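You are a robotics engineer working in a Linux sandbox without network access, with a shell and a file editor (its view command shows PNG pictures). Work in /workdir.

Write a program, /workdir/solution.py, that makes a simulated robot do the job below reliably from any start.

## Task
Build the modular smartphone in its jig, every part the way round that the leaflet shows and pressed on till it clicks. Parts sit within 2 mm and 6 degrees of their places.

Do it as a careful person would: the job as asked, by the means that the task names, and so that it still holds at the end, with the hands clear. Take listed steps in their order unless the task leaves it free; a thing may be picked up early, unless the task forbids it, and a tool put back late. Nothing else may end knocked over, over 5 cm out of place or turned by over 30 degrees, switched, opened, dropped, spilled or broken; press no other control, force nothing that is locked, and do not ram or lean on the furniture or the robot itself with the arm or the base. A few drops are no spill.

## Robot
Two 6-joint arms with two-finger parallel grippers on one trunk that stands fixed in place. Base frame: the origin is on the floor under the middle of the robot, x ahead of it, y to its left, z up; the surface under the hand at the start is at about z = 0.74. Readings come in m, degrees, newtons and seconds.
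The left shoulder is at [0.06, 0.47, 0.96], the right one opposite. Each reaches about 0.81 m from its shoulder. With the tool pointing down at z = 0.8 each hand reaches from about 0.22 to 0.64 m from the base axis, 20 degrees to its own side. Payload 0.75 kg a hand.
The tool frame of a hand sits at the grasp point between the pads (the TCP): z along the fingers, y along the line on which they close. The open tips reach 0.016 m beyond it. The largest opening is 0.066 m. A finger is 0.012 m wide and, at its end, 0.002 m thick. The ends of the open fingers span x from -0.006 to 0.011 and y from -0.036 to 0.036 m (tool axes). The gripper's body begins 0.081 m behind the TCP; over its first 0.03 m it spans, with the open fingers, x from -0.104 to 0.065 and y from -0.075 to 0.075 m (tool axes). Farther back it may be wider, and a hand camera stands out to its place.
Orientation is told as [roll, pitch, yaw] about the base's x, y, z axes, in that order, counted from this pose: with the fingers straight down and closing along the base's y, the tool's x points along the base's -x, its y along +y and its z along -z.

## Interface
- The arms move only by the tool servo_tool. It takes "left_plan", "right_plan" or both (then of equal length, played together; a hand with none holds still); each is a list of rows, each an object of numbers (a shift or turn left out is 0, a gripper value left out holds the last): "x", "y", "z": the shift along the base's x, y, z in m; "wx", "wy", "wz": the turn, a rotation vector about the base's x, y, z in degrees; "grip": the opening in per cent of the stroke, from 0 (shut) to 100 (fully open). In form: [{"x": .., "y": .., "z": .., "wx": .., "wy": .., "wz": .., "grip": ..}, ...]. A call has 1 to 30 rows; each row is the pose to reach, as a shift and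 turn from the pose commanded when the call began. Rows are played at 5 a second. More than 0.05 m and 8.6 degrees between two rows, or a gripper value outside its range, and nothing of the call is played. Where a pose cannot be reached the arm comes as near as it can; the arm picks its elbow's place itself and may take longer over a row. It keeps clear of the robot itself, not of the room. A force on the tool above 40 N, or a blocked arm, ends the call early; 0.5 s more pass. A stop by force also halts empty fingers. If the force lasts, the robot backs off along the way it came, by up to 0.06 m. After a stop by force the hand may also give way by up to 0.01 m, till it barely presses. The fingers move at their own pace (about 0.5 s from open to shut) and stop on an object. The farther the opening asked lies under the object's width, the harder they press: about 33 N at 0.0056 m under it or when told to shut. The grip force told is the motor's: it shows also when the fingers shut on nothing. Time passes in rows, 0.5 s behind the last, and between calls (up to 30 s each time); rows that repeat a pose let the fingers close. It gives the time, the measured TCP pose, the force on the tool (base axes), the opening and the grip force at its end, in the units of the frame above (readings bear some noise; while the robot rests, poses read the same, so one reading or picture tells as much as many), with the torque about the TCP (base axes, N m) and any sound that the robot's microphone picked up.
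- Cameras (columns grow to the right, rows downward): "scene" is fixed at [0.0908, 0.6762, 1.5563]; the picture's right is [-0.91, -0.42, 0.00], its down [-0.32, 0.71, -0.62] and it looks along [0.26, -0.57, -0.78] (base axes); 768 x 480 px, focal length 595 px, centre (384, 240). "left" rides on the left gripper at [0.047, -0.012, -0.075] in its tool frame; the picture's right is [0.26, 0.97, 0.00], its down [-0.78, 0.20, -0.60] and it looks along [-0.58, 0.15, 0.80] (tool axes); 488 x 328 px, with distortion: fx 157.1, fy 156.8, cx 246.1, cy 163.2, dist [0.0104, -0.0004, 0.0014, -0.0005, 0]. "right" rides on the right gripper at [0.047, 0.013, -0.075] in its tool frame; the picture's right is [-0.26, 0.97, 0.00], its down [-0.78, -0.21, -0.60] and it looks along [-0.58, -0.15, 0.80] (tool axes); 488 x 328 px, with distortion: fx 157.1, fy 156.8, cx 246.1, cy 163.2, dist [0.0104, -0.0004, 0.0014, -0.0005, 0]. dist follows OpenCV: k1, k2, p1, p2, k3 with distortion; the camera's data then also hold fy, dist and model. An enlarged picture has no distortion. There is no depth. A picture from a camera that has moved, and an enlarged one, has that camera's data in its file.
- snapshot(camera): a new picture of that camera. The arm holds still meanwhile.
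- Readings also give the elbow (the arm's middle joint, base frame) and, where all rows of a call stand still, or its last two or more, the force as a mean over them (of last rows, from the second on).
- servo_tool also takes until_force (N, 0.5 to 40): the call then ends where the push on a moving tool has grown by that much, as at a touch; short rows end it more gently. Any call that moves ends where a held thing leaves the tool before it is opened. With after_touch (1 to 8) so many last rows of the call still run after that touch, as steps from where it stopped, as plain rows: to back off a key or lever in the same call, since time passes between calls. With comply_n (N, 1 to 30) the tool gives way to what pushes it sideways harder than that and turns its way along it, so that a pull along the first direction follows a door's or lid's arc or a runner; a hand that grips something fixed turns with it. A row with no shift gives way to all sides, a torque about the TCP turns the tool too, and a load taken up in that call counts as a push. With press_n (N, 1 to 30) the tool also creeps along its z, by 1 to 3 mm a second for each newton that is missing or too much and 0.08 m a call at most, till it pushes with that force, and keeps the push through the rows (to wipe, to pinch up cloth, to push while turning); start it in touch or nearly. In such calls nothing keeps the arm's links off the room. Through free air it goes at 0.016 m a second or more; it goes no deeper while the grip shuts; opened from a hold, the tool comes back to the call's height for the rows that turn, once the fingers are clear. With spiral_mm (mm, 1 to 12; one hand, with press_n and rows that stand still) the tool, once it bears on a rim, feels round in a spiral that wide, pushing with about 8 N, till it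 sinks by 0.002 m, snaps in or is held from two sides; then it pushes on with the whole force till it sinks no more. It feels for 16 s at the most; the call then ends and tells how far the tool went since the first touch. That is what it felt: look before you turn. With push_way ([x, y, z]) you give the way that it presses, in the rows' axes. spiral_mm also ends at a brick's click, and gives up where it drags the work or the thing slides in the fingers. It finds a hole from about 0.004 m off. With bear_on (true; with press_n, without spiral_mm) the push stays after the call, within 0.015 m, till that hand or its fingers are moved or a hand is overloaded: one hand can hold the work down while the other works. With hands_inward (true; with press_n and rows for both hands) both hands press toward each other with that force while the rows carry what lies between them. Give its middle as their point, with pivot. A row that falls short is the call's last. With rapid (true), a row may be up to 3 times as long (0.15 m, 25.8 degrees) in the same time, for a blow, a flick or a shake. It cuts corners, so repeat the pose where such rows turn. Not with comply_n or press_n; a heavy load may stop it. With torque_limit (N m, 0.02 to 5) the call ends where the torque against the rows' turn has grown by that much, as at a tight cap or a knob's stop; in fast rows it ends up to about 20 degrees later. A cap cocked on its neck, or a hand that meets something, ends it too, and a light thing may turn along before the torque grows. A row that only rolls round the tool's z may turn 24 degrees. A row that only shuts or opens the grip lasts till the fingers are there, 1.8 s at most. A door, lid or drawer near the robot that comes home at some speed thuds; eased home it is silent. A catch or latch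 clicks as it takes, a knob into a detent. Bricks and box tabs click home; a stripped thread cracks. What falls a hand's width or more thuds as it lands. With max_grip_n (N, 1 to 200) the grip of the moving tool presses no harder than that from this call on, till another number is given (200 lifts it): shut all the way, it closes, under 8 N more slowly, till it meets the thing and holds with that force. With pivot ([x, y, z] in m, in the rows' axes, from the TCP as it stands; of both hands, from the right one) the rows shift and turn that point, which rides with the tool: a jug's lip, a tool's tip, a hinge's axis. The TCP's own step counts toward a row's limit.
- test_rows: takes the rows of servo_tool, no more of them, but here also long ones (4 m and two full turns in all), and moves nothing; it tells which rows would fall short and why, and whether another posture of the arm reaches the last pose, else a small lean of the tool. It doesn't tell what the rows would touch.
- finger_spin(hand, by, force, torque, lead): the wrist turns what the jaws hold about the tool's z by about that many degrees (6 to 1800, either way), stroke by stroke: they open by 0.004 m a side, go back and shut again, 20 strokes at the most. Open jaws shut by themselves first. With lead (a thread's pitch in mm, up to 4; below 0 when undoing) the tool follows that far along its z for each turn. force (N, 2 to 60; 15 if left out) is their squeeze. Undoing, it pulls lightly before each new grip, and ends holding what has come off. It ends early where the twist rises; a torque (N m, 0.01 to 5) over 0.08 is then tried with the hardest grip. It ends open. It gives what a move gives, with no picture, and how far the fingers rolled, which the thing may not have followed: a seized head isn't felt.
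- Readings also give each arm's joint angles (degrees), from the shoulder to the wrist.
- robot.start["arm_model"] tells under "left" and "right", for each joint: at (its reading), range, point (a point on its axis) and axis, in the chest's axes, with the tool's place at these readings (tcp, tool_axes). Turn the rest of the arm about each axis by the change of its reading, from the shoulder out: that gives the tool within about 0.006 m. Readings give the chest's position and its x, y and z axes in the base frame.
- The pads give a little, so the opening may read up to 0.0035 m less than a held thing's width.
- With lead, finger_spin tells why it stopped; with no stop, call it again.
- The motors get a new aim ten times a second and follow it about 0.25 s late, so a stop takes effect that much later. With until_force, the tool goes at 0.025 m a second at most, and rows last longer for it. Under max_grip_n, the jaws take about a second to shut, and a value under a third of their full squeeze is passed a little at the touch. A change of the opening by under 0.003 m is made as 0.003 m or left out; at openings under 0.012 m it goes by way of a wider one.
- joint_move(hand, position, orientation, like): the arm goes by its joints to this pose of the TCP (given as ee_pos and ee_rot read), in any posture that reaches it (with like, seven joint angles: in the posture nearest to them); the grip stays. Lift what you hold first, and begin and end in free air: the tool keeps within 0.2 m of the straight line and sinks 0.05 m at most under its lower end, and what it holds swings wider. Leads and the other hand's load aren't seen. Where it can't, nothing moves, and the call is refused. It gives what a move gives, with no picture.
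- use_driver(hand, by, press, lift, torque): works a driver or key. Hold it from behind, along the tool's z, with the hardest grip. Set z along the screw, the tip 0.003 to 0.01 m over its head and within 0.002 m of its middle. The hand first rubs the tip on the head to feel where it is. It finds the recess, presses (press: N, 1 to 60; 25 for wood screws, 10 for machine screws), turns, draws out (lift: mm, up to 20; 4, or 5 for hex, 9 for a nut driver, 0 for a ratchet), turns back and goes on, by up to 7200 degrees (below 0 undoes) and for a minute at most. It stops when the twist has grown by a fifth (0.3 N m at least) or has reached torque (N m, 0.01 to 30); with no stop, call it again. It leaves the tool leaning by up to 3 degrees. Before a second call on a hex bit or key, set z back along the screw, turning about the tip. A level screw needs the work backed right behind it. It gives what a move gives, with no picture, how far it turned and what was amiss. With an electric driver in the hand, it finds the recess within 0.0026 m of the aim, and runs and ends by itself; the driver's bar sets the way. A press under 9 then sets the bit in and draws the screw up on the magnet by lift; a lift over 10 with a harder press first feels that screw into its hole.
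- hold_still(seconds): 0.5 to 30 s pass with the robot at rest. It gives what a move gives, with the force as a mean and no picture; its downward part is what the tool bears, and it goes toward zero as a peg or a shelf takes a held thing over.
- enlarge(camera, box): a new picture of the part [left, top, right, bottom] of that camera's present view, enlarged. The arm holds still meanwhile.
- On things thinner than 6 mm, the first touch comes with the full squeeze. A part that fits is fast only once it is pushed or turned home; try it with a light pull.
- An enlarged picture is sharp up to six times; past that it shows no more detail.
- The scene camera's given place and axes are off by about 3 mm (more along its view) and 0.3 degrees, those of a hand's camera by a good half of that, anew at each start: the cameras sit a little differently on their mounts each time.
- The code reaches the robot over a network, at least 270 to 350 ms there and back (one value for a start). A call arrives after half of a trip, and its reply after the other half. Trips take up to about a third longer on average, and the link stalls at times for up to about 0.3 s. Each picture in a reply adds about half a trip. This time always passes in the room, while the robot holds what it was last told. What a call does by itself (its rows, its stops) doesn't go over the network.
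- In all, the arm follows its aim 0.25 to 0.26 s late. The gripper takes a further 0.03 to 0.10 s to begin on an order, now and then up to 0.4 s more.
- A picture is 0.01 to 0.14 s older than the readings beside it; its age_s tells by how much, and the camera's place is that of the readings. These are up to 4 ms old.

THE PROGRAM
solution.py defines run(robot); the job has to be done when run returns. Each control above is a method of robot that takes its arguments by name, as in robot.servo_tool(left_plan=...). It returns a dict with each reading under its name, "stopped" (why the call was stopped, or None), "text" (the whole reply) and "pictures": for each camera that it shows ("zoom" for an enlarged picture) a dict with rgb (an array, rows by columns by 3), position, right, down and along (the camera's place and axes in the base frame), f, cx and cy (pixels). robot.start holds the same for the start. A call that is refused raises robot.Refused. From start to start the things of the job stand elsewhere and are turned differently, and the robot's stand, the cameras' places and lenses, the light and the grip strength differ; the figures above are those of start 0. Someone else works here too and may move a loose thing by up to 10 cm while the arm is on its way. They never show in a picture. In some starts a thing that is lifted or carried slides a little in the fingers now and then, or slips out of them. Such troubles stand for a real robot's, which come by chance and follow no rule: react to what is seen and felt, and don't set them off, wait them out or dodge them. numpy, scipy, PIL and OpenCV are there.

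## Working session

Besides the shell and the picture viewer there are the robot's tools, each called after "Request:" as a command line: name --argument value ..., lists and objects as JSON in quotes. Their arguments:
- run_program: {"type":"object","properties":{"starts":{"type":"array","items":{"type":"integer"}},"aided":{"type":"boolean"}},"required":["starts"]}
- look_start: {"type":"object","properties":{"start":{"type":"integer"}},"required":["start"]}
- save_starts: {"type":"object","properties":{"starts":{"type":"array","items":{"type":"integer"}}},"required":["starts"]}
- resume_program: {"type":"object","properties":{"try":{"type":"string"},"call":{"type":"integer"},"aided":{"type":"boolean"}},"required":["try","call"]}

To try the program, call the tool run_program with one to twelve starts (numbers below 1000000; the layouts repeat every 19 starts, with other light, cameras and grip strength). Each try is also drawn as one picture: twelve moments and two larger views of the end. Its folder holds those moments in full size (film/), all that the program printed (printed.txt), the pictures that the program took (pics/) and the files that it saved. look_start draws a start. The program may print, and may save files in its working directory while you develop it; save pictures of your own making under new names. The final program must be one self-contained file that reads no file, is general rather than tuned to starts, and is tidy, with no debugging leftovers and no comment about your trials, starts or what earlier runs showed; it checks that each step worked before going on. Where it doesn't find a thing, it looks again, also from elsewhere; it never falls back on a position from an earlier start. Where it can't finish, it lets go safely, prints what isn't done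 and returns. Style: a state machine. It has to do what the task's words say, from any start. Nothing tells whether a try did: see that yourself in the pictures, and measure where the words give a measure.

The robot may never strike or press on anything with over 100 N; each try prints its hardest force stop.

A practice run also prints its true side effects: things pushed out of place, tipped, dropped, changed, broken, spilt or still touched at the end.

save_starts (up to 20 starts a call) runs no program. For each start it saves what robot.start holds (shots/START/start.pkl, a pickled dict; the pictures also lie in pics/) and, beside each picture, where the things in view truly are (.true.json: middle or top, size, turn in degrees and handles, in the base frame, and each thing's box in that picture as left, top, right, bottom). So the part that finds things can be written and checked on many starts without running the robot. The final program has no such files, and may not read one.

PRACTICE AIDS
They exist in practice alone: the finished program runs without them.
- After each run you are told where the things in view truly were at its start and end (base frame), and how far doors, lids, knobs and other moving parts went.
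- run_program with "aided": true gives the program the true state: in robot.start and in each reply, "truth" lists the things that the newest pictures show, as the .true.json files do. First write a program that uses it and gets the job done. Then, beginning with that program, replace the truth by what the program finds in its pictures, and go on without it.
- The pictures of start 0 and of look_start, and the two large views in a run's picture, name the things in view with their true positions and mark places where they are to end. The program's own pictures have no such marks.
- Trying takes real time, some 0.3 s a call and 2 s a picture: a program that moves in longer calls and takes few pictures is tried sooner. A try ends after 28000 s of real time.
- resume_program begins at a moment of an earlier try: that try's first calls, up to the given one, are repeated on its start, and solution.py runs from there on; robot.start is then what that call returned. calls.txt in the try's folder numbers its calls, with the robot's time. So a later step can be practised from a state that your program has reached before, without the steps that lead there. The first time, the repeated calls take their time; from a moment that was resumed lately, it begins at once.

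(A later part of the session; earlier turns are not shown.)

```bash
cd /workdir && cat dev/p5_task.py
```

```text
# ------------------------------------------------------------------- bench

LANDMARKS, LOOSE = ("jig", *BOARDS), ("back shell", "battery")
AROUND = np.array([(0, 0), (-50, 70), (-50, -70), (40, 70), (40, -70)])  # where to look for what was moved
MIDDLE, EXTENT = np.array([400.0, 0.0, 0.0]), 620  # the part of the bench that the arms can get at
# Places for the left hand that are out of the way; those for the right one lie opposite.
PARKING = (300, 440, 980)
ASIDE = ((280, 110, 1050), PARKING, (330, 700, 980))

# How far things may be off along and about their axes.
LYING_FLAT = (10, 10, 8, 0.3, 0.3, 4)
LYING_ANYHOW = (8, 8, 4, 10, 10, 8)
ON_ITS_POST = (2, 2, 0.3, 0.3, 0.3, 3)
AS_LEFT = (1.5, 1.5, 0.7, 1, 1, 3)
IN_THE_FINGERS = (1.5, 1.5, 0.5, 0.5, 1, 2)


def moved(bodies, motion):
    return [body.moved(motion @ body.pose) for body in bodies]


def square(point, half):
    return ring(*point[:2], 2 * half, 2 * half, point[2])


def gap(part, place):
    """How far the corners of a part are from where they are to be, seen from above."""
    return np.abs(apply(inverse(place), part.around(0)[:4]) - part.moved(np.eye(4)).around(0)[:4])[:, :2].max()


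def identify(picture, bodies, others, doubt, last=None):
    """Fits bodies that were found by their outline in each way round, level and leaning, and returns the best fit.
    Among ways round that look alike it takes the one that is nearest to the pose in which they were last seen."""
    frame = bodies[0].pose
    leans = [(0, 0), (14, 0), (-14, 0), (0, 14), (0, -14)] if doubt[3] > 1 else [(0, 0)]
    starts = [frame @ pose(turn=about("xyz", (*lean, yaw))) @ inverse(frame) for lean in leans for yaw in (0, 180, 90, 270)]
    fits = [Fit(picture, bodies, others, frame, doubt, (32, 24, 12, 6, 3, 2), start) for start in starts]
    return max(fits, key=lambda fit: fit.score - (0 if last is None else abs(yaw_of(fit.motion @ frame @ inverse(last))) / 2000))


def laid_down(part, eye, others):
    """Slides a part along the line of sight till it lies on what is under it, and returns that pose."""
    length, width, _ = SIZES[part.name]
    underside = apply(part.pose, [(x * length, y * width, 0) for x in np.linspace(-0.45, 0.45, 7) for y in np.linspace(-0.45, 0.45, 7)])
    shifts = np.arange(-50, 50, 0.25)[:, None] * unit(part.pose[:3, 3] - eye)
    points = underside + shifts[:, None]
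    touches = np.minimum(distance(points, others), points[..., 2] - TABLE).min(1) < 0
    return pose(shifts[np.argmax(touches)] * touches.any()) @ part.pose


class Bench:
    """What is known of the things on the bench, and the looks and moves that keep it up to date."""

    def __init__(self, robot):
        self.robot = robot
        self.arms = [Arm(robot, side) for side in ("left", "right")]
        self.scene = Picture(robot.start["pictures"]["scene"])
        self.things = {}
        self.bases = {}  # the landmark on which a part sits in its proper place
        self.front = None  # where the bench ends toward the robot

    @property
    def jig(self):
        return self.things["jig"].pose

    def group(self, name):
        return [self.things[name]] + [self.things[part] for part, base in self.bases.items() if base == name]

    def besides(self, bodies):
        return [body for body in self.things.values() if body.name not in [other.name for other in bodies]]

    def cross(self, arm, tip, opening=None):
        """Takes a hand to a pose, over the top of everything on the bench."""
        ends = [raised(end, CARRY - arm.lowest(end)) for end in (arm.tip, tip) if arm.lowest(end) < CARRY - 1]
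        near = np.all(np.abs(arm.miss(tip)) < (10, 10, 99, 10, 10, 10))
        arm.travel(*([] if near else ends), tip, opening=opening)

    def park(self, arm, place=PARKING):
        tip = pose(place * np.array([1, np.sign(arm.shoulder[1]), 1]), FINGERS_DOWN)
        if np.linalg.norm(arm.miss(tip)[:3]) > 70:
            self.cross(arm, tip)

    def go(self, arm, tip, opening=None):
        """Takes a hand to a pose, with the other one out of its way."""
        self.park(self.arms[arm is self.arms[0]])
        self.cross(arm, tip, opening)

    def overlook(self, names):
        """Looks for these things with the scene camera, with the arms now here, now there. Tells whether all were found."""
        missing = list(names)
        for place in ASIDE:
            for arm in self.arms:
                self.park(arm, place)
            self.scene = Picture(self.robot.snapshot(camera="scene")["pictures"]["scene"]).moved(self.scene.pose)
            missing = [name for name in missing if not self.spot(name)]
            if not missing:
                break
        return not missing

    def spot(self, name):
        """Looks for one thing in the scene camera's picture. A landmark lies flat on the bench, which tells about the camera's place."""
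        at = pose(MIDDLE + (TABLE + FLOOR_HEIGHT * (name == "jig")) * UP)
        if name in self.things:
            bodies = moved(self.group(name), at @ inverse(self.things[name].pose))
        else:
            bodies = [Body(name, at)] + [Body(part, at @ pose((x, y, POST_TOP))) for part, (x, y) in BOARDS.get(name, {}).items()]
        others = self.besides(bodies) + [ROBOT]
        grain = np.clip(SIZES[name][1] / 28, 1, 3)
        for motion in search(self.scene, bodies, others if name in LANDMARKS else [], at[:3, 3], EXTENT, range(0, 360, 6), grain, 3):
            guess = moved(bodies, motion)
            picture = enlarge(self.robot, "scene", self.scene, guess[0].around(20))
            fit = identify(picture, guess, others, LYING_FLAT if name in LANDMARKS else LYING_ANYHOW)
            if fit.score > 0.65:
                found = fit.motion @ guess[0].pose
                level = flat(*found[:2, 3], at[2, 3], yaw_of(found)) @ inverse(found) if name in LANDMARKS else np.eye(4)
                self.scene.pose = level @ self.scene.pose
                self.things.update({body.name: body for body in moved(guess, level @ fit.motion)})
                self.bases.update({body.name: name for body in bodies[1:]})
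                if name in SEATS:
                    self.things[name].pose = laid_down(self.things[name], self.scene.pose[:3, 3], others[:-1])
                return True
        return False

    def find_front(self):
        """Follows the bare bench in the scene camera's picture from the things toward the robot, and returns where it ends."""
        things = list(self.things.values())
        corners = np.vstack([body.corners() for body in things])
        low, high = corners.min(0), corners.max(0)
        xs, ys = np.meshgrid(np.arange(high[0], low[0] - 90, -3), np.arange(low[1], high[1], 3), indexing="ij")
        ground = np.dstack([xs, ys, TABLE + 0 * xs])
        colours, shown = np.log(np.abs(self.scene.colours(self.scene.project(ground)[0])) + 20), self.scene.shows(ground)
        between = colours[shown & (xs > low[0]) & (distance(ground, things) > 10)]
        colour = np.median(between[between[:, 2] > np.median(between[:, 2]) - 0.2], axis=0)
        bare = np.sum(shown & (np.abs(colours - colour).max(-1) < 0.3), axis=1) > 15
        return xs[np.cumprod(bare | (xs[:, 0] > low[0])).sum() - 1, 0]

    def orient(self, arm):
        """Learns from two looks at the jig where an arm truly is."""
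        for height, turns in ((110, (0,)), (90, (-60, 60))):
            self.go(*easiest([arm], viewpoints([arm], self.jig[:3, 3], height, turns), self.jig), STROKE)
            if not arm.oriented and not arm.calibrate():
                raise Trouble("the fingertips aren't seen")
            self.take_bearings(arm, "jig")

    def take_bearings(self, arm, name=None):
        """Learns from a picture of a landmark, the nearest one if none is named, where a hand truly is."""
        tip = arm.tip
        below = np.r_[tip[:2, 3], TABLE + POST_TOP]
        away, name = (0, name) if name else min((distance(below, [self.things[name]]), name) for name in LANDMARKS)
        if away > 40:
            return
        group = self.group(name)
        others = arm.bodies() + self.besides(group + arm.bodies())
        picture = arm.photo(square(below, 70 + away) if tip[2, 3] < CARRY + 10 else group[0].around(30))
        doubt = (5, 5, 5, 1, 1, 1) if arm.oriented else (15, 15, 15, 5, 5, 5)
        fit = match(picture, group, others, pose(tip[:3, 3]), doubt, 25 if arm.oriented else 70, 8)
        if fit.score < 0.45:
            raise Trouble(f"the {name} isn't seen")
        seen = inverse(fit.motion) @ tip
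        miss = difference(tip, seen)
        if name != "jig" and (np.hypot(*miss[:2]) > 6 or abs(miss[5]) > 1.5):
            slide = flat(*tip[:2, 3], 0, miss[5]) @ flat(*-seen[:2, 3], 0)
            for body in group:
                body.pose = slide @ body.pose
            seen = slide @ seen
        arm.learn(seen @ inverse(arm.tip_in_tool), (1.5, 1.5, 1, 0.3, 0.3, 0.4))

    def locate(self, arm, part, doubt):
        """Fits a part near the place where it is thought to lie. Tells whether it is there."""
        picture = arm.photo(part.around(6))
        fit = match(picture, [part], arm.bodies() + self.besides([part]), part.pose, doubt, 8, 12)
        if fit.score > 0.5:
            part.pose = fit.motion @ part.pose
        return fit.score > 0.5

    def check_hold(self, arm):
        """Measures how the part sits in the fingers. Tells whether it is seen there."""
        *hand, part = arm.bodies()
        fit = match(arm.photo(part.around(5)), [part], hand + self.besides([part]), arm.tip, IN_THE_FINGERS, 6, 8)
        if fit.score > 0.45:
            arm.held.pose = inverse(arm.tip) @ fit.motion @ part.pose
        return fit.score > 0.45

    def seek(self, name, places, last):
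        """Looks for a part around these places with the hands' cameras. Tells whether it was found."""
        half, others = np.hypot(*SIZES[name][:2]) / 2, list(self.things.values())
        for place in places:
            point = np.r_[place, TABLE + POST_TOP]
            tips = viewpoints(self.arms, point, 55, (-30, 0, 30))
            if not any(np.isfinite(strain(arm, tips, self.jig)).any() for arm in self.arms):
                continue
            arm, tip = easiest(self.arms, tips, self.jig)
            self.go(arm, tip, STROKE)
            self.take_bearings(arm)
            guess = Body(name, pose(point))
            picture = arm.photo(square(point, 65 + half))
            for motion in search(picture, [guess], arm.bodies(), point, 65, range(0, 360, 10), max(0.6, half / 30), 4):
                part = guess.moved(motion @ guess.pose)
                part.pose = laid_down(part, picture.pose[:3, 3], others)
                fit = identify(arm.photo(part.around(8)), [part], arm.bodies() + others, LYING_ANYHOW, last)
                if fit.score > 0.65:
                    self.things[name] = part.moved(fit.motion @ part.pose)
                    return True
        return False

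    def find(self, name):
        """Looks for a part where it was last seen, then with the scene camera, then all over the bench."""
        self.bases.pop(name, None)
        last = self.things.pop(name).pose if name in self.things else None
        near = [] if last is None else last[:2, 3] + AROUND
        everywhere = itertools.product(np.arange(self.front + 70, self.jig[0, 3] + 170, 110), self.jig[1, 3] + np.arange(-440, 390, 110))
        return self.seek(name, near, last) or self.overlook([name]) or self.seek(name, everywhere, last)


# ----------------------------------------------------------- state machine

RESTING_HEIGHT = 1.2  # a part lies that far above its seat till it is pressed
PAD_GIVE = 1.2  # the opening reads that much less than the width of what is held
PUSHES = (12, 20, 28, 34, 38)
TROUBLES_ALLOWED, PLANS_ALLOWED = 8, 16  # for each part


class Assembly:
    """The state machine. Each state is a method that returns the next one."""

    def __init__(self, robot):
        self.bench = Bench(robot)
        self.to_do = list(SEATS)
        self.arm = self.route = None
        self.troubles = self.plans = 0

    @property
    def part(self):
        return self.bench.things[self.to_do[0]]

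    @property
    def seat(self):
        return self.bench.jig @ pose(SEATS[self.to_do[0]])

    @property
    def clicked(self):
        return any(arm.clicks for arm in self.bench.arms)

    @property
    def gripping(self):
        return abs(self.arm.opening + PAD_GIVE - self.route.width) < 2

    def run(self):
        state = self.survey
        while state:
            try:
                state = state()
            except (Trouble, self.bench.robot.Refused) as trouble:
                print(f"{self.to_do[0] if self.to_do else 'parking'}: {trouble}")
                self.troubles += 1
                if self.troubles > TROUBLES_ALLOWED + 3:
                    break
                state = self.recover if self.troubles <= TROUBLES_ALLOWED and self.to_do else self.give_up
        print("Not done: " + ", ".join(self.to_do) if self.to_do else "The phone is built.")

    def survey(self):
        """Finds what lies on the bench with the scene camera, and where the arms truly are."""
        bench = self.bench
        bench.overlook([name for name in (*LANDMARKS, *LOOSE) if name in BOARDS or name not in bench.things])
        if not all(name in bench.things for name in LANDMARKS):
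            raise Trouble("the jig or a board isn't seen")
        bench.front = bench.front or bench.find_front()
        for arm in bench.arms:
            bench.orient(arm)
        return self.plan

    def plan(self):
        """Decides what the present part needs next."""
        bench = self.bench
        self.plans += 1
        if self.to_do[0] in bench.things and self.clicked and gap(self.part, self.seat) < 2.5:
            return self.advance
        if self.plans > PLANS_ALLOWED:
            return self.give_up
        if self.to_do[0] not in bench.things:
            return self.find
        for arm in bench.arms:
            arm.clicks = 0
        self.route = Route(self.part, self.seat, bench.besides([self.part]), bench.arms, bench.jig, bench.front)
        self.arm = self.route.arm
        return self.pick

    def pick(self):
        bench, arm, part, route = self.bench, self.arm, self.part, self.route
        planned = part.pose
        doubt = ON_ITS_POST if part.name in bench.bases else LYING_ANYHOW
        bench.go(arm, raised(part.pose @ route.grip, 30), route.width + 9)
        bench.take_bearings(arm)
        if not bench.locate(arm, part, doubt):
            return self.find
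        if np.abs(difference(part.pose, planned)).max() > 8:
            return self.plan
        arm.settle(raised(part.pose @ route.grip, 10), (1.5, 1.5, 1.2))
        if not bench.locate(arm, part, doubt):
            return self.find
        arm.settle(part.pose @ route.grip, (1, 0.6, 1))
        bench.bases.pop(part.name, None)
        arm.grip(route.width - 6)
        if not self.gripping:
            raise Trouble("the fingers didn't close on the part")
        arm.held = part.moved(inverse(arm.tip) @ part.pose)
        arm.step(raised(arm.tip, 12))
        bench.check_hold(arm)
        return self.set_down

    def set_down(self):
        bench, arm, goal = self.bench, self.arm, self.route.goal

        def above(height):
            return raised(goal @ inverse(arm.held.pose), height)

        def measure():
            bench.take_bearings(arm)
            if not bench.check_hold(arm) and self.route.last:
                raise Trouble("the part isn't seen in the fingers")

        def in_place():
            return gap(arm.bodies()[-1], goal) < (0.8 if self.route.last else 3)

        bench.go(arm, above(24))
        measure()
        arm.settle(above(8), (1.5, 1.5, 0.8))
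        measure()
        for _ in range(10):
            arm.land(above(RESTING_HEIGHT * self.route.last), 0.7)
            if self.clicked:
                return self.release
            if in_place():
                measure()
                if in_place():
                    return self.release
            arm.step(above(5))
        raise Trouble("the part doesn't come down in its place")

    def release(self):
        arm = self.arm
        self.part.pose = arm.bodies()[-1].pose
        arm.held = None
        arm.grip(self.route.width + 4)
        arm.step(raised(arm.tip, 12))
        return self.inspect

    def inspect(self):
        bench, arm, part = self.bench, self.arm, self.part
        arm.travel(raised(arm.tip, 8), opening=max(arm.opening, 35))
        bench.take_bearings(arm)
        if not bench.locate(arm, part, AS_LEFT) and not self.clicked:
            return self.find
        return self.press if gap(part, self.seat) < 1.5 and not self.clicked else self.plan

    def press(self):
        bench, point = self.bench, np.add(PRESS_POINTS[self.part.name], RESTING_HEIGHT * UP)
        tips = [leaning_tip(point, turn, tilt, 5) for turn in range(0, 360, 30) for tilt in TILTS]
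        arm, tip = easiest(bench.arms, self.seat @ np.array(tips), bench.jig)
        self.arm = arm
        bench.go(arm, raised(tip, 16), 0)
        bench.take_bearings(arm)
        arm.settle(raised(tip, 6), (1.5, 1.5, 1.5))
        for _ in range(8):
            arm.land(tip, 1.5)
            if not self.clicked and np.abs(arm.miss(tip)[:2]).max() < 1.2:
                arm.press(PUSHES)
                break
            arm.step(raised(tip, 4))
        arm.step(raised(arm.tip, 12))
        if not self.clicked:
            raise Trouble("no click")
        return self.inspect

    def advance(self):
        self.part.pose = self.seat
        self.bench.bases[self.part.name] = "jig"
        print(f"{self.to_do.pop(0)}: clicked into its seat")
        self.troubles = self.plans = 0
        for arm in self.bench.arms:
            arm.clicks = 0
        return self.plan if self.to_do else self.finish

    def find(self):
        if not self.bench.find(self.to_do[0]):
            raise Trouble("the part isn't found")
        return self.plan

    def recover(self):
        """Backs off upward, and goes on according to what the hand still holds."""
        arm = self.arm
        if not arm:
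            return self.survey
        if arm.held and (self.clicked or not self.gripping):
            self.part.pose, arm.held = arm.bodies()[-1].pose, None
        if not arm.held:
            arm.grip(arm.opening + 6)
        arm.step(raised(arm.tip, max(CARRY - arm.lowest(arm.tip), 0)))
        if arm.held:
            return self.put_aside
        if self.clicked:
            return self.plan
        return self.survey if self.troubles % 3 == 0 else self.find

    def put_aside(self):
        """Chooses a free place where what the hand holds can be set down, to be taken anew."""
        bench, arm = self.bench, self.arm
        part = arm.bodies()[-1]
        places = np.array(resting_places(part, bench.besides([part]), bench.arms, bench.front))
        _, tip = easiest([arm], places @ inverse(arm.held.pose), bench.jig)
        self.route.goal, self.route.last = tip @ arm.held.pose, False
        return self.set_down

    def give_up(self):
        """Lowers what the hand still holds onto what is under it, and lets go."""
        arm = self.arm
        if arm and arm.held:
            part = arm.bodies()[-1]
            down = laid_down(part, part.pose[:3, 3] + UP, self.bench.besides([part])) @ inverse(arm.held.pose)
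            arm.held = None
            try:
                arm.step(down)
            finally:
                arm.grip(arm.opening + 6)
        return self.finish

    def finish(self):
        for arm in self.bench.arms:
            self.bench.park(arm)


def run(robot):
    Assembly(robot).run()
```

```bash
cd /workdir && cat dev/dbg.py; cat tmp/cl.py tmp/tt.py tmp/fv.py tmp/pl.py tmp/ls.py; ls runs
```

```text
"""development harness: logs calls, fits and states"""
import sys; sys.path.insert(0,'/workdir/dev')
import numpy as np, pickle, os, time, cv2, traceback, functools
np.set_printoptions(precision=2,suppress=True,linewidth=200)
class Logged:
    def __init__(s,robot): s._r=robot; s.start=robot.start; s.Refused=robot.Refused; s.log=[]; s.n=0; s.last=robot.start; s.truth=None
    def __getattr__(s,name):
        f=getattr(s._r,name)
        def call(**k):
            s.n+=1; r=f(**k)
            s.log.append((s.n,name,k,{a:b for a,b in r.items() if a not in('pictures',)}))
            if 'time' in r: s.last=r
            if r.get('truth'): s.truth=r['truth']
            extra=[l for l in r['text'].split('\n') if l.startswith(('heard','stopped','Stopped'))]
            if extra or r.get('stopped'): say('   !!',s.n,r.get('stopped'),extra)
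            return r
        return call
import io
STATES={}
class P(pickle.Pickler):
    def persistent_id(s,o):
        if isinstance(o,Logged): return ('robot',0)
        if isinstance(o,np.ndarray) and o.ndim==3 and o.size>1e5: return ('rgb',0)
        if isinstance(o,list):
            import sol
            for k,v in sol.SHAPES.items():
                if v is o: return ('shape',k)
def dumps(o):
    f=io.BytesIO(); P(f).dump(o); return f.getvalue()
def loads(b,robot):
    import sol
    class U(pickle.Unpickler):
        def persistent_load(s,k): return robot if k[0]=='robot' else sol.SHAPES[k[1]] if k[0]=='shape' else None
    return U(io.BytesIO(b)).load()
def resume(robot,run,n,name):
    import glob
    A=loads(pickle.load(open(sorted(glob.glob(f'/workdir/runs/{run}*/states.pkl'))[0],'rb'))[n,name],robot); robot.n=n
    A.survey=getattr(A,name); return A
FITS=[]; PICS=[]; LOG=sys.stdout
def say(*a): print(*a,file=LOG,flush=True)
def patch(sol,robot):
    init=sol.Fit.__init__
    def new(self,picture,bodies,others,frame,doubt,reaches,start=np.eye(4)):
        init(self,picture,bodies,others,frame,doubt,reaches,start)
        if not PICS or PICS[-1][0] is not picture.rgb:
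            if PICS: PICS[-1][0]=None
            PICS.append([picture.rgb,cv2.imencode('.png',picture.rgb.astype(np.uint8))[1]])
        lite=lambda B:[(x.name,x.pose,x.solids is sol.FINGERS[1]) for x in B]
        FITS.append(dict(n=robot.n,pic=len(PICS)-1,cam=(picture.f,picture.centre,picture.pose),bodies=lite(bodies),others=lite(others),frame=frame,doubt=doubt,reaches=reaches,start=start,motion=self.motion,score=self.score,found=self.found))
        say('      fit#%d @%d'%(len(FITS)-1,robot.n),bodies[0].name,'%.2f'%self.score,sol.to_vector(sol.inverse(frame)@self.motion@frame))
    sol.Fit.__init__=new
    def wrap(cls,name,after):
        f=getattr(cls,name)
        @functools.wraps(f)
        def g(self,*a,**k):
            n=robot.n
            try: return f(self,*a,**k)
            finally: after(self,name,robot.n-n,*a)
        setattr(cls,name,g)
    def moved(arm,name,calls,*a):
        tips=[x for x in a if isinstance(x,np.ndarray) and x.shape==(4,4)]
        say('    %s %s @%d (%d)'%(arm.side[0].upper(),name,robot.n,calls),arm.miss(tips[-1]) if tips else arm.tip[:3,3],'Fz %.1f open %.1f'%(arm.force[2],arm.opening))
    for n in('travel','settle','land','press','grip'): wrap(sol.Arm,n,moved)
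    def state(name):
        f=getattr(sol.Assembly,name)
        @functools.wraps(f)
        def g(self):
            say('== %s %s @%d t=%.0f'%(name,self.to_do[:1],robot.n,robot.last['time']))
            self.__dict__.pop('survey',None)
            if name in('plan','set_down','press','find','recover'): STATES[robot.n,name]=dumps(self)
            try: r=f(self)
            except sol.Trouble as t: say('   TROUBLE',t); raise
            if name=='plan' and r==self.pick: say('   route',self.arm.side,'tilt %.0f'%(180-sol.tilt_of(self.route.grip)),'width',self.route.width,'cost %.1f'%self.route.cost,'seat' if self.route.last else self.route.goal[:3,3],'from',self.part.pose[:3,3],'yaw %.0f tilt %.0f'%(sol.yaw_of(self.part.pose),sol.tilt_of(self.part.pose)))
            if name=='inspect' and self.to_do[0] in self.bench.things: say('   in seat',sol.to_vector(sol.inverse(self.seat)@self.part.pose))
            return r
        setattr(sol.Assembly,name,g)
    for n,f in list(vars(sol.Assembly).items()):
        if callable(f) and f.__code__.co_argcount==1 and not n.startswith('_') and n not in('run',): state(n)
def harness(robot,sol,body):
    global LOG
    LOG=open('log.txt','w')
    r=Logged(robot); patch(sol,r)
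    try: body(r)
    finally:
        LOG.flush(); pickle.dump(STATES,open('states.pkl','wb'))
        pickle.dump((robot.start,r.log),open('log.pkl','wb')); pickle.dump((FITS,[p[1] for p in PICS]),open('fits.pkl','wb'))
# cl.py run first last side [part]: readings per call
import sys; sys.path.insert(0,'dev')
from v import *
d=sorted(glob.glob(f'runs/{sys.argv[1]}*'))[0]; st,log=pickle.load(open(d+'/log.pkl','rb')); a,b=int(sys.argv[2]),int(sys.argv[3]); h={'l':'left','r':'right'}[sys.argv[4]]
J=pickle.load(open('tmp/layouts.pkl','rb'))[int(d.split('start')[-1])%19]['jig']
for n,name,k,r in log:
    if not a<=n<=b: continue
    s='%d %s'%(n,name[:5])
    if 'time' in r:
        T=readpose(r,h); tip=apply(T,(2.5,0,16))
        s+=' rows %2d tip %s tilt %.1f F %s open %.1f J %s'%(len(k.get(h+'_plan',[])),tip.round(1),180-tilt_of(T),np.array(r[h+'_wrist_force']),1e3*r[h+'_grip_width'],np.array(r[h+'_joint angles'])[[0,1,3,4,5,6]])
        s+=' '+' '.join(l for l in r['text'].split('\n') if l.startswith(('heard','stopped')))[:60]
    for t in r.get('truth') or []:
        if sys.argv[5:] and t['name'] in TN and sys.argv[5] in TN[t['name']]: s+='  | %s %s y%.0f t%s'%((1e3*np.array(t['centre'])).round(),(1e3*np.array(t['foot_top_z'])).round(),t['yaw'],t.get('tilt'))
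    print(s)
# tt.py run [name...]: changes of the truth over the calls, in the seat's axes
import sys; sys.path.insert(0,'dev')
from v import *
d=sorted(glob.glob(f'runs/{sys.argv[1]}*'))[0]; st,log=pickle.load(open(d+'/log.pkl','rb'))
J=pickle.load(open('tmp/layouts.pkl','rb'))[int(d.split('start')[-1])%19]['jig']; last={}
for n,name,k,r in log:
    for t in r.get('truth') or []:
        if t['name'] not in TN or TN[t['name']]=='jig': continue
        m=TN[t['name']]
        if sys.argv[2:] and not any(a in m for a in sys.argv[2:]): continue
        v=np.r_[apply(inverse(J@pose(SEATS[m])),1e3*np.array(t['centre']))[:2],1e3*np.array(t['foot_top_z'])-757,wrap(t['yaw']+90)]
        if m not in last or np.abs(v-last[m]).max()>.05: print(n,m,v,{a:b for a,b in t.items() if a not in('name','centre','foot_top_z','yaw','box','size','handles')} if m not in last else '')
        last[m]=v
# usage: fv.py run cols zoom fitnumbers...   (run = glob prefix, e.g. 021 or 021_start3); 'r' suffix = raw picture
import sys; sys.path.insert(0,'/workdir/dev')
from v import *
def fits(run): return pickle.load(open(sorted(glob.glob(f'/workdir/runs/{run}*/fits.pkl'))[0],'rb'))
def bodies(l): return [ROBOT if n=="robot" else Body(n,T,FINGERS[1 if f else -1] if n=="finger" else None) for n,T,f in l]
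def view(FF,i):
    F=FF[0][i]; p=Picture.__new__(Picture); p.rgb=cv2.imdecode(FF[1][F['pic']],1).astype(np.float32); p.size=np.array(p.rgb.shape[1::-1]); p.f,p.centre,p.pose=F['cam']
    return F,p,bodies(F['bodies']),bodies(F['others'])
if __name__=='__main__':
    FF=fits(sys.argv[1]); ims=[]
    for i in sys.argv[4:]:
        F,p,b,o=view(FF,int(i.rstrip('r'))); z=float(sys.argv[3])*488/p.size[0]
        im=overlay(p,[x.moved(F['motion']@x.pose) for x in b],o,z=z) if i[-1]!='r' else cv2.resize((255*(p.rgb/255)**.7).astype(np.uint8),None,fx=z,fy=z,interpolation=cv2.INTER_CUBIC)
        cv2.putText(im,'%s @%d %.2f'%(i,F['n'],F['score']),(4,16),0,.55,(255,0,255),2); ims.append(im)
    tile(ims,int(sys.argv[2]))
import sys; sys.path.insert(0,'dev')
from v import *
LL=pickle.load(open('tmp/layouts.pkl','rb'))
class R: start=pickle.load(open('shots/0/start.pkl','rb'))
arms=[Arm(R,'left'),Arm(R,'right')]
a=arms[0]; assert np.allclose(a.backward(a.forward(a.joints)),a.joints) and np.allclose(a.backward(np.array([a.forward(a.joints)]*2))[1],a.joints)
def tilt(T): return np.degrees(np.arccos(-T[2,2]))
print('   '+' '.join(n[:8].ljust(8) for n in SEATS))
for s in map(int,sys.argv[1:]) if sys.argv[1:] else LL:
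    W={n:Body(n,p) for n,p in LL[s].items()}; jig=W['jig'].pose; row=[]; t=time.time()
    for n in SEATS:
        seat=jig@pose(SEATS[n]); txt=''
        for k in range(4):
            try: r=Route(W[n],seat,[b for m,b in W.items() if m!=n],arms,jig,jig[0,3]-236)
            except Trouble: txt+='XX'; break
            txt+='%s%d'%(r.arm.side[0].upper(),tilt(r.grip)+.5)+('x' if abs(r.grip[0,1])>.7 else 'y')
            if k==0: c=r.cost
            W[n].pose=r.goal
            if r.last: break
            txt+='(%d,%d,%d)'%tuple(r.goal[:3,3]-(0,0,740))
        W[n].pose=seat; row.append((txt+('!%d'%c if c>8 else '')).ljust(4))
    print('%2d'%s,' '.join(row),'%.0fs'%(time.time()-t),flush=True)
# landing statistics
import re,sys,glob,numpy as np
np.set_printoptions(precision=2,suppress=True,linewidth=200)
for run in sys.argv[1:]:
  for d in sorted(glob.glob(f'runs/{run}*')):
    st=None; R={}; cnt={}; seq=[]
    for l in open(d+'/log.txt'):
        m=re.match(r"== (\w+) (\[.*\]) @(\d+)",l)
        if m:
            if st: cnt.setdefault(st,[]).append(int(m[3])-n0)
            st=m[1]; n0=int(m[3])
        m=re.match(r"\s+([LR]) (\w+) @(\d+) \((\d+)\) \[(.*)\] Fz (\S+)",l)
        if m and m[2] in('land','settle'): R.setdefault((st,m[2]),[]).append([float(x) for x in m[5].split()]+[float(m[6]),int(m[4])])
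    print(d,{k:(len(v),sum(v)) for k,v in cnt.items() if sum(v)})
    for k,v in R.items():
        v=np.array(v); print('  ',k,len(v),'med',np.median(v,0)[[0,1,2,6]],'mad',1.48*np.median(np.abs(v-np.median(v,0)),0)[[0,1,2,5]],'calls %.1f'%v[:,7].mean())
002_start1
003_start16
004_start16
005_start14
006_start3
007_start3
008_start27
008_start3
009_start27
009_start3
010_start3
011_start3
012_start3
013_start3
014_start3
015_start3
016_start3
017_start3
018_start3
019_start3
020_start1
020_start10
020_start18
020_start3
021_start13
021_start17
021_start3
021_start6
022_start3
023_start3
024_start3
025_start12
025_start14
025_start18
025_start8
```

```bash
cd /workdir && grep -v "fit#" runs/025_start14/log.txt | grep -E "^==|TROUBLE|!!|press @|route|in seat" | cut -c1-170 | head -230 | tail -150
```

```text
    L press @267 (2) [469.02 156.07 763.15] Fz -0.3 open 0.0
== inspect ['earpiece'] @268 t=560
   in seat [ 0.07  0.12  0.26 -0.44  0.39  0.38]
== plan ['earpiece'] @271 t=562
== advance ['earpiece'] @271 t=562
== plan ['red camera'] @271 t=562
   route right tilt 0 width 9.0 cost 3.1 [272.53 -25.52 740.  ] from [ 387.83 -185.03  752.  ] yaw -83 tilt 0
== pick ['red camera'] @271 t=562
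== set_down ['red camera'] @282 t=590
== release ['red camera'] @289 t=604
== inspect ['red camera'] @291 t=609
   in seat [ 181.45 -171.65  -18.46   -0.72   -0.32   36.01]
== plan ['red camera'] @293 t=611
   route left tilt 0 width 9.0 cost 0.3 seat from [274.24 -25.62 739.54] yaw -54 tilt 1
== pick ['red camera'] @293 t=611
== find ['red camera'] @296 t=625
== plan ['red camera'] @299 t=628
   route left tilt 0 width 9.0 cost 0.3 seat from [275.82  33.38 738.19] yaw -48 tilt 2
== pick ['red camera'] @299 t=628
== set_down ['red camera'] @307 t=645
== release ['red camera'] @322 t=674
== inspect ['red camera'] @324 t=679
   in seat [ 0.13 -0.41  1.22  0.51  0.45 -1.23]
== press ['red camera'] @327 t=681
   !! 332 None ['heard: snap']
    L press @333 (2) [445.65 155.55 763.62] Fz -1.0 open 0.0
== inspect ['red camera'] @334 t=699
   in seat [ 0.01 -0.44  0.8   0.11  0.48 -1.79]
== plan ['red camera'] @337 t=701
== advance ['red camera'] @337 t=701
== plan ['chip shield'] @337 t=701
   route left tilt 0 width 22.0 cost 0.4 seat from [541.88 360.16 752.  ] yaw -102 tilt 0
== pick ['chip shield'] @337 t=701
== set_down ['chip shield'] @346 t=719
== release ['chip shield'] @356 t=735
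== inspect ['chip shield'] @358 t=740
   in seat [ 0.17 -0.39  1.37 -0.12  0.01 -0.24]
== press ['chip shield'] @361 t=742
   !! 366 None ['heard: snap']
    L press @367 (2) [452.51 133.49 765.47] Fz -0.3 open 0.0
== inspect ['chip shield'] @368 t=761
   in seat [-0.05 -0.24  0.78 -1.27 -0.05 -1.37]
== plan ['chip shield'] @371 t=763
== advance ['chip shield'] @371 t=763
== plan ['vibration module'] @371 t=763
   route left tilt 8 width 11.0 cost 0.7 seat from [529.88 301.37 752.  ] yaw -102 tilt 0
== pick ['vibration module'] @371 t=763
== set_down ['vibration module'] @382 t=786
== release ['vibration module'] @391 t=800
== inspect ['vibration module'] @393 t=805
   in seat [-0.22  0.18  0.93  0.37  0.55  0.15]
== press ['vibration module'] @396 t=807
   !! 401 None ['heard: snap']
    L press @402 (2) [445.23  26.37 762.72] Fz 1.6 open 0.0
== inspect ['vibration module'] @403 t=824
   in seat [-0.11  0.11  0.58  0.43  0.55 -1.77]
== plan ['vibration module'] @406 t=826
== advance ['vibration module'] @406 t=826
== plan ['headphone module'] @406 t=826
   route right tilt 0 width 14.0 cost 4.9 [278.53  24.48 740.  ] from [ 400.11 -243.97  752.  ] yaw -83 tilt 0
== pick ['headphone module'] @406 t=826
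== set_down ['headphone module'] @419 t=857
== release ['headphone module'] @425 t=871
== inspect ['headphone module'] @427 t=875
   in seat [   3.33 -215.49  -18.55   -1.08   -0.91   97.11]
== plan ['headphone module'] @429 t=877
   route left tilt 16 width 14.0 cost 1.9 seat from [277.21  24.01 739.45] yaw 7 tilt 1
== pick ['headphone module'] @429 t=877
== set_down ['headphone module'] @440 t=906
   TROUBLE the part doesn't come down in its place
== recover ['headphone module'] @467 t=972
== put_aside ['headphone module'] @468 t=976
== set_down ['headphone module'] @468 t=976
== release ['headphone module'] @476 t=994
== inspect ['headphone module'] @478 t=999
   in seat [   2.46 -214.56  -19.55    0.19    0.46  126.27]
== plan ['headphone module'] @480 t=1001
   route left tilt 12 width 14.0 cost 2.1 seat from [278.14  24.88 738.45] yaw 36 tilt 0
== pick ['headphone module'] @480 t=1001
== set_down ['headphone module'] @489 t=1016
== release ['headphone module'] @500 t=1036
== inspect ['headphone module'] @502 t=1042
   in seat [ 0.23  0.36  1.51  1.36 -0.15 -0.1 ]
== press ['headphone module'] @505 t=1044
   !! 516 None ['heard: snap']
    L press @517 (3) [495.45  26.28 766.68] Fz -0.3 open 0.0
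== inspect ['headphone module'] @518 t=1083
   in seat [-0.07  0.12  0.85  1.69 -0.29 -0.74]
== plan ['headphone module'] @521 t=1085
== advance ['headphone module'] @521 t=1085
== plan ['socket board'] @521 t=1085
   route left tilt 12 width 28.0 cost 1.9 seat from [379.71 265.68 752.  ] yaw -102 tilt 0
== pick ['socket board'] @521 t=1085
== set_down ['socket board'] @533 t=1108
== release ['socket board'] @542 t=1122
== inspect ['socket board'] @544 t=1128
   in seat [-0.39  0.05  1.44  0.14 -0.34  0.24]
== press ['socket board'] @547 t=1129
    L press @562 (5) [468.87  26.33 764.76] Fz 1.8 open 0.0
   TROUBLE no click
== recover ['socket board'] @563 t=1164
== find ['socket board'] @565 t=1168
== plan ['socket board'] @570 t=1173
   route left tilt 12 width 28.0 cost 4.8 seat from [468.53  27.59 758.23] yaw -88 tilt 1
== pick ['socket board'] @570 t=1173
   TROUBLE the hand doesn't come to its place
== recover ['socket board'] @588 t=1216
== find ['socket board'] @590 t=1221
== plan ['socket board'] @595 t=1225
   route left tilt 12 width 28.0 cost 5.3 seat from [468.26  27.85 757.94] yaw -88 tilt 1
== pick ['socket board'] @595 t=1225
   TROUBLE the hand doesn't come to its place
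== recover ['socket board'] @611 t=1262
   !! 612 None ['heard: pop']
== survey ['socket board'] @613 t=1268
== plan ['socket board'] @629 t=1320
   route left tilt 12 width 28.0 cost 4.7 seat from [468.74  26.92 758.47] yaw -88 tilt 1
== pick ['socket board'] @629 t=1320
   !! 643 None ['heard: snap']
   TROUBLE the hand doesn't come to its place
== recover ['socket board'] @646 t=1362
== plan ['socket board'] @648 t=1367
== advance ['socket board'] @648 t=1367
== plan ['card reader'] @648 t=1367
   route left tilt 12 width 20.0 cost 1.2 seat from [473.42 374.25 752.  ] yaw -102 tilt 0
== pick ['card reader'] @648 t=1367
== set_down ['card reader'] @658 t=1386
== release ['card reader'] @669 t=1405
== inspect ['card reader'] @671 t=1410
   in seat [0.13 0.31 2.66 0.1  0.06 0.39]
== press ['card reader'] @674 t=1412
   !! 681 None ['heard: snap']
    L press @682 (2) [489.96  46.67 763.72] Fz 0.1 open 0.0
== inspect ['card reader'] @683 t=1435
   in seat [ 0.09  0.3   1.43  0.94 -0.42  0.2 ]
== plan ['card reader'] @686 t=1437
== advance ['card reader'] @686 t=1437
== plan ['speaker'] @686 t=1437
   route right tilt 0 width 28.0 cost 3.3 [272.53  14.43 740.  ] from [ 474.03 -229.94  752.  ] yaw -83 tilt 0
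== pick ['speaker'] @686 t=1437
== set_down ['speaker'] @697 t=1465
== release ['speaker'] @703 t=1479
== inspect ['speaker'] @705 t=1483
   in seat [  32.06 -178.91  -17.79   -0.39    0.11  -83.21]
== plan ['speaker'] @707 t=1485
   route left tilt 4 width 28.0 cost 0.4 seat from [272.83  15.76 740.21] yaw -173 tilt 0
== pick ['speaker'] @707 t=1485
== set_down ['speaker'] @724 t=1525
== release ['speaker'] @733 t=1539
== inspect ['speaker'] @735 t=1544
```

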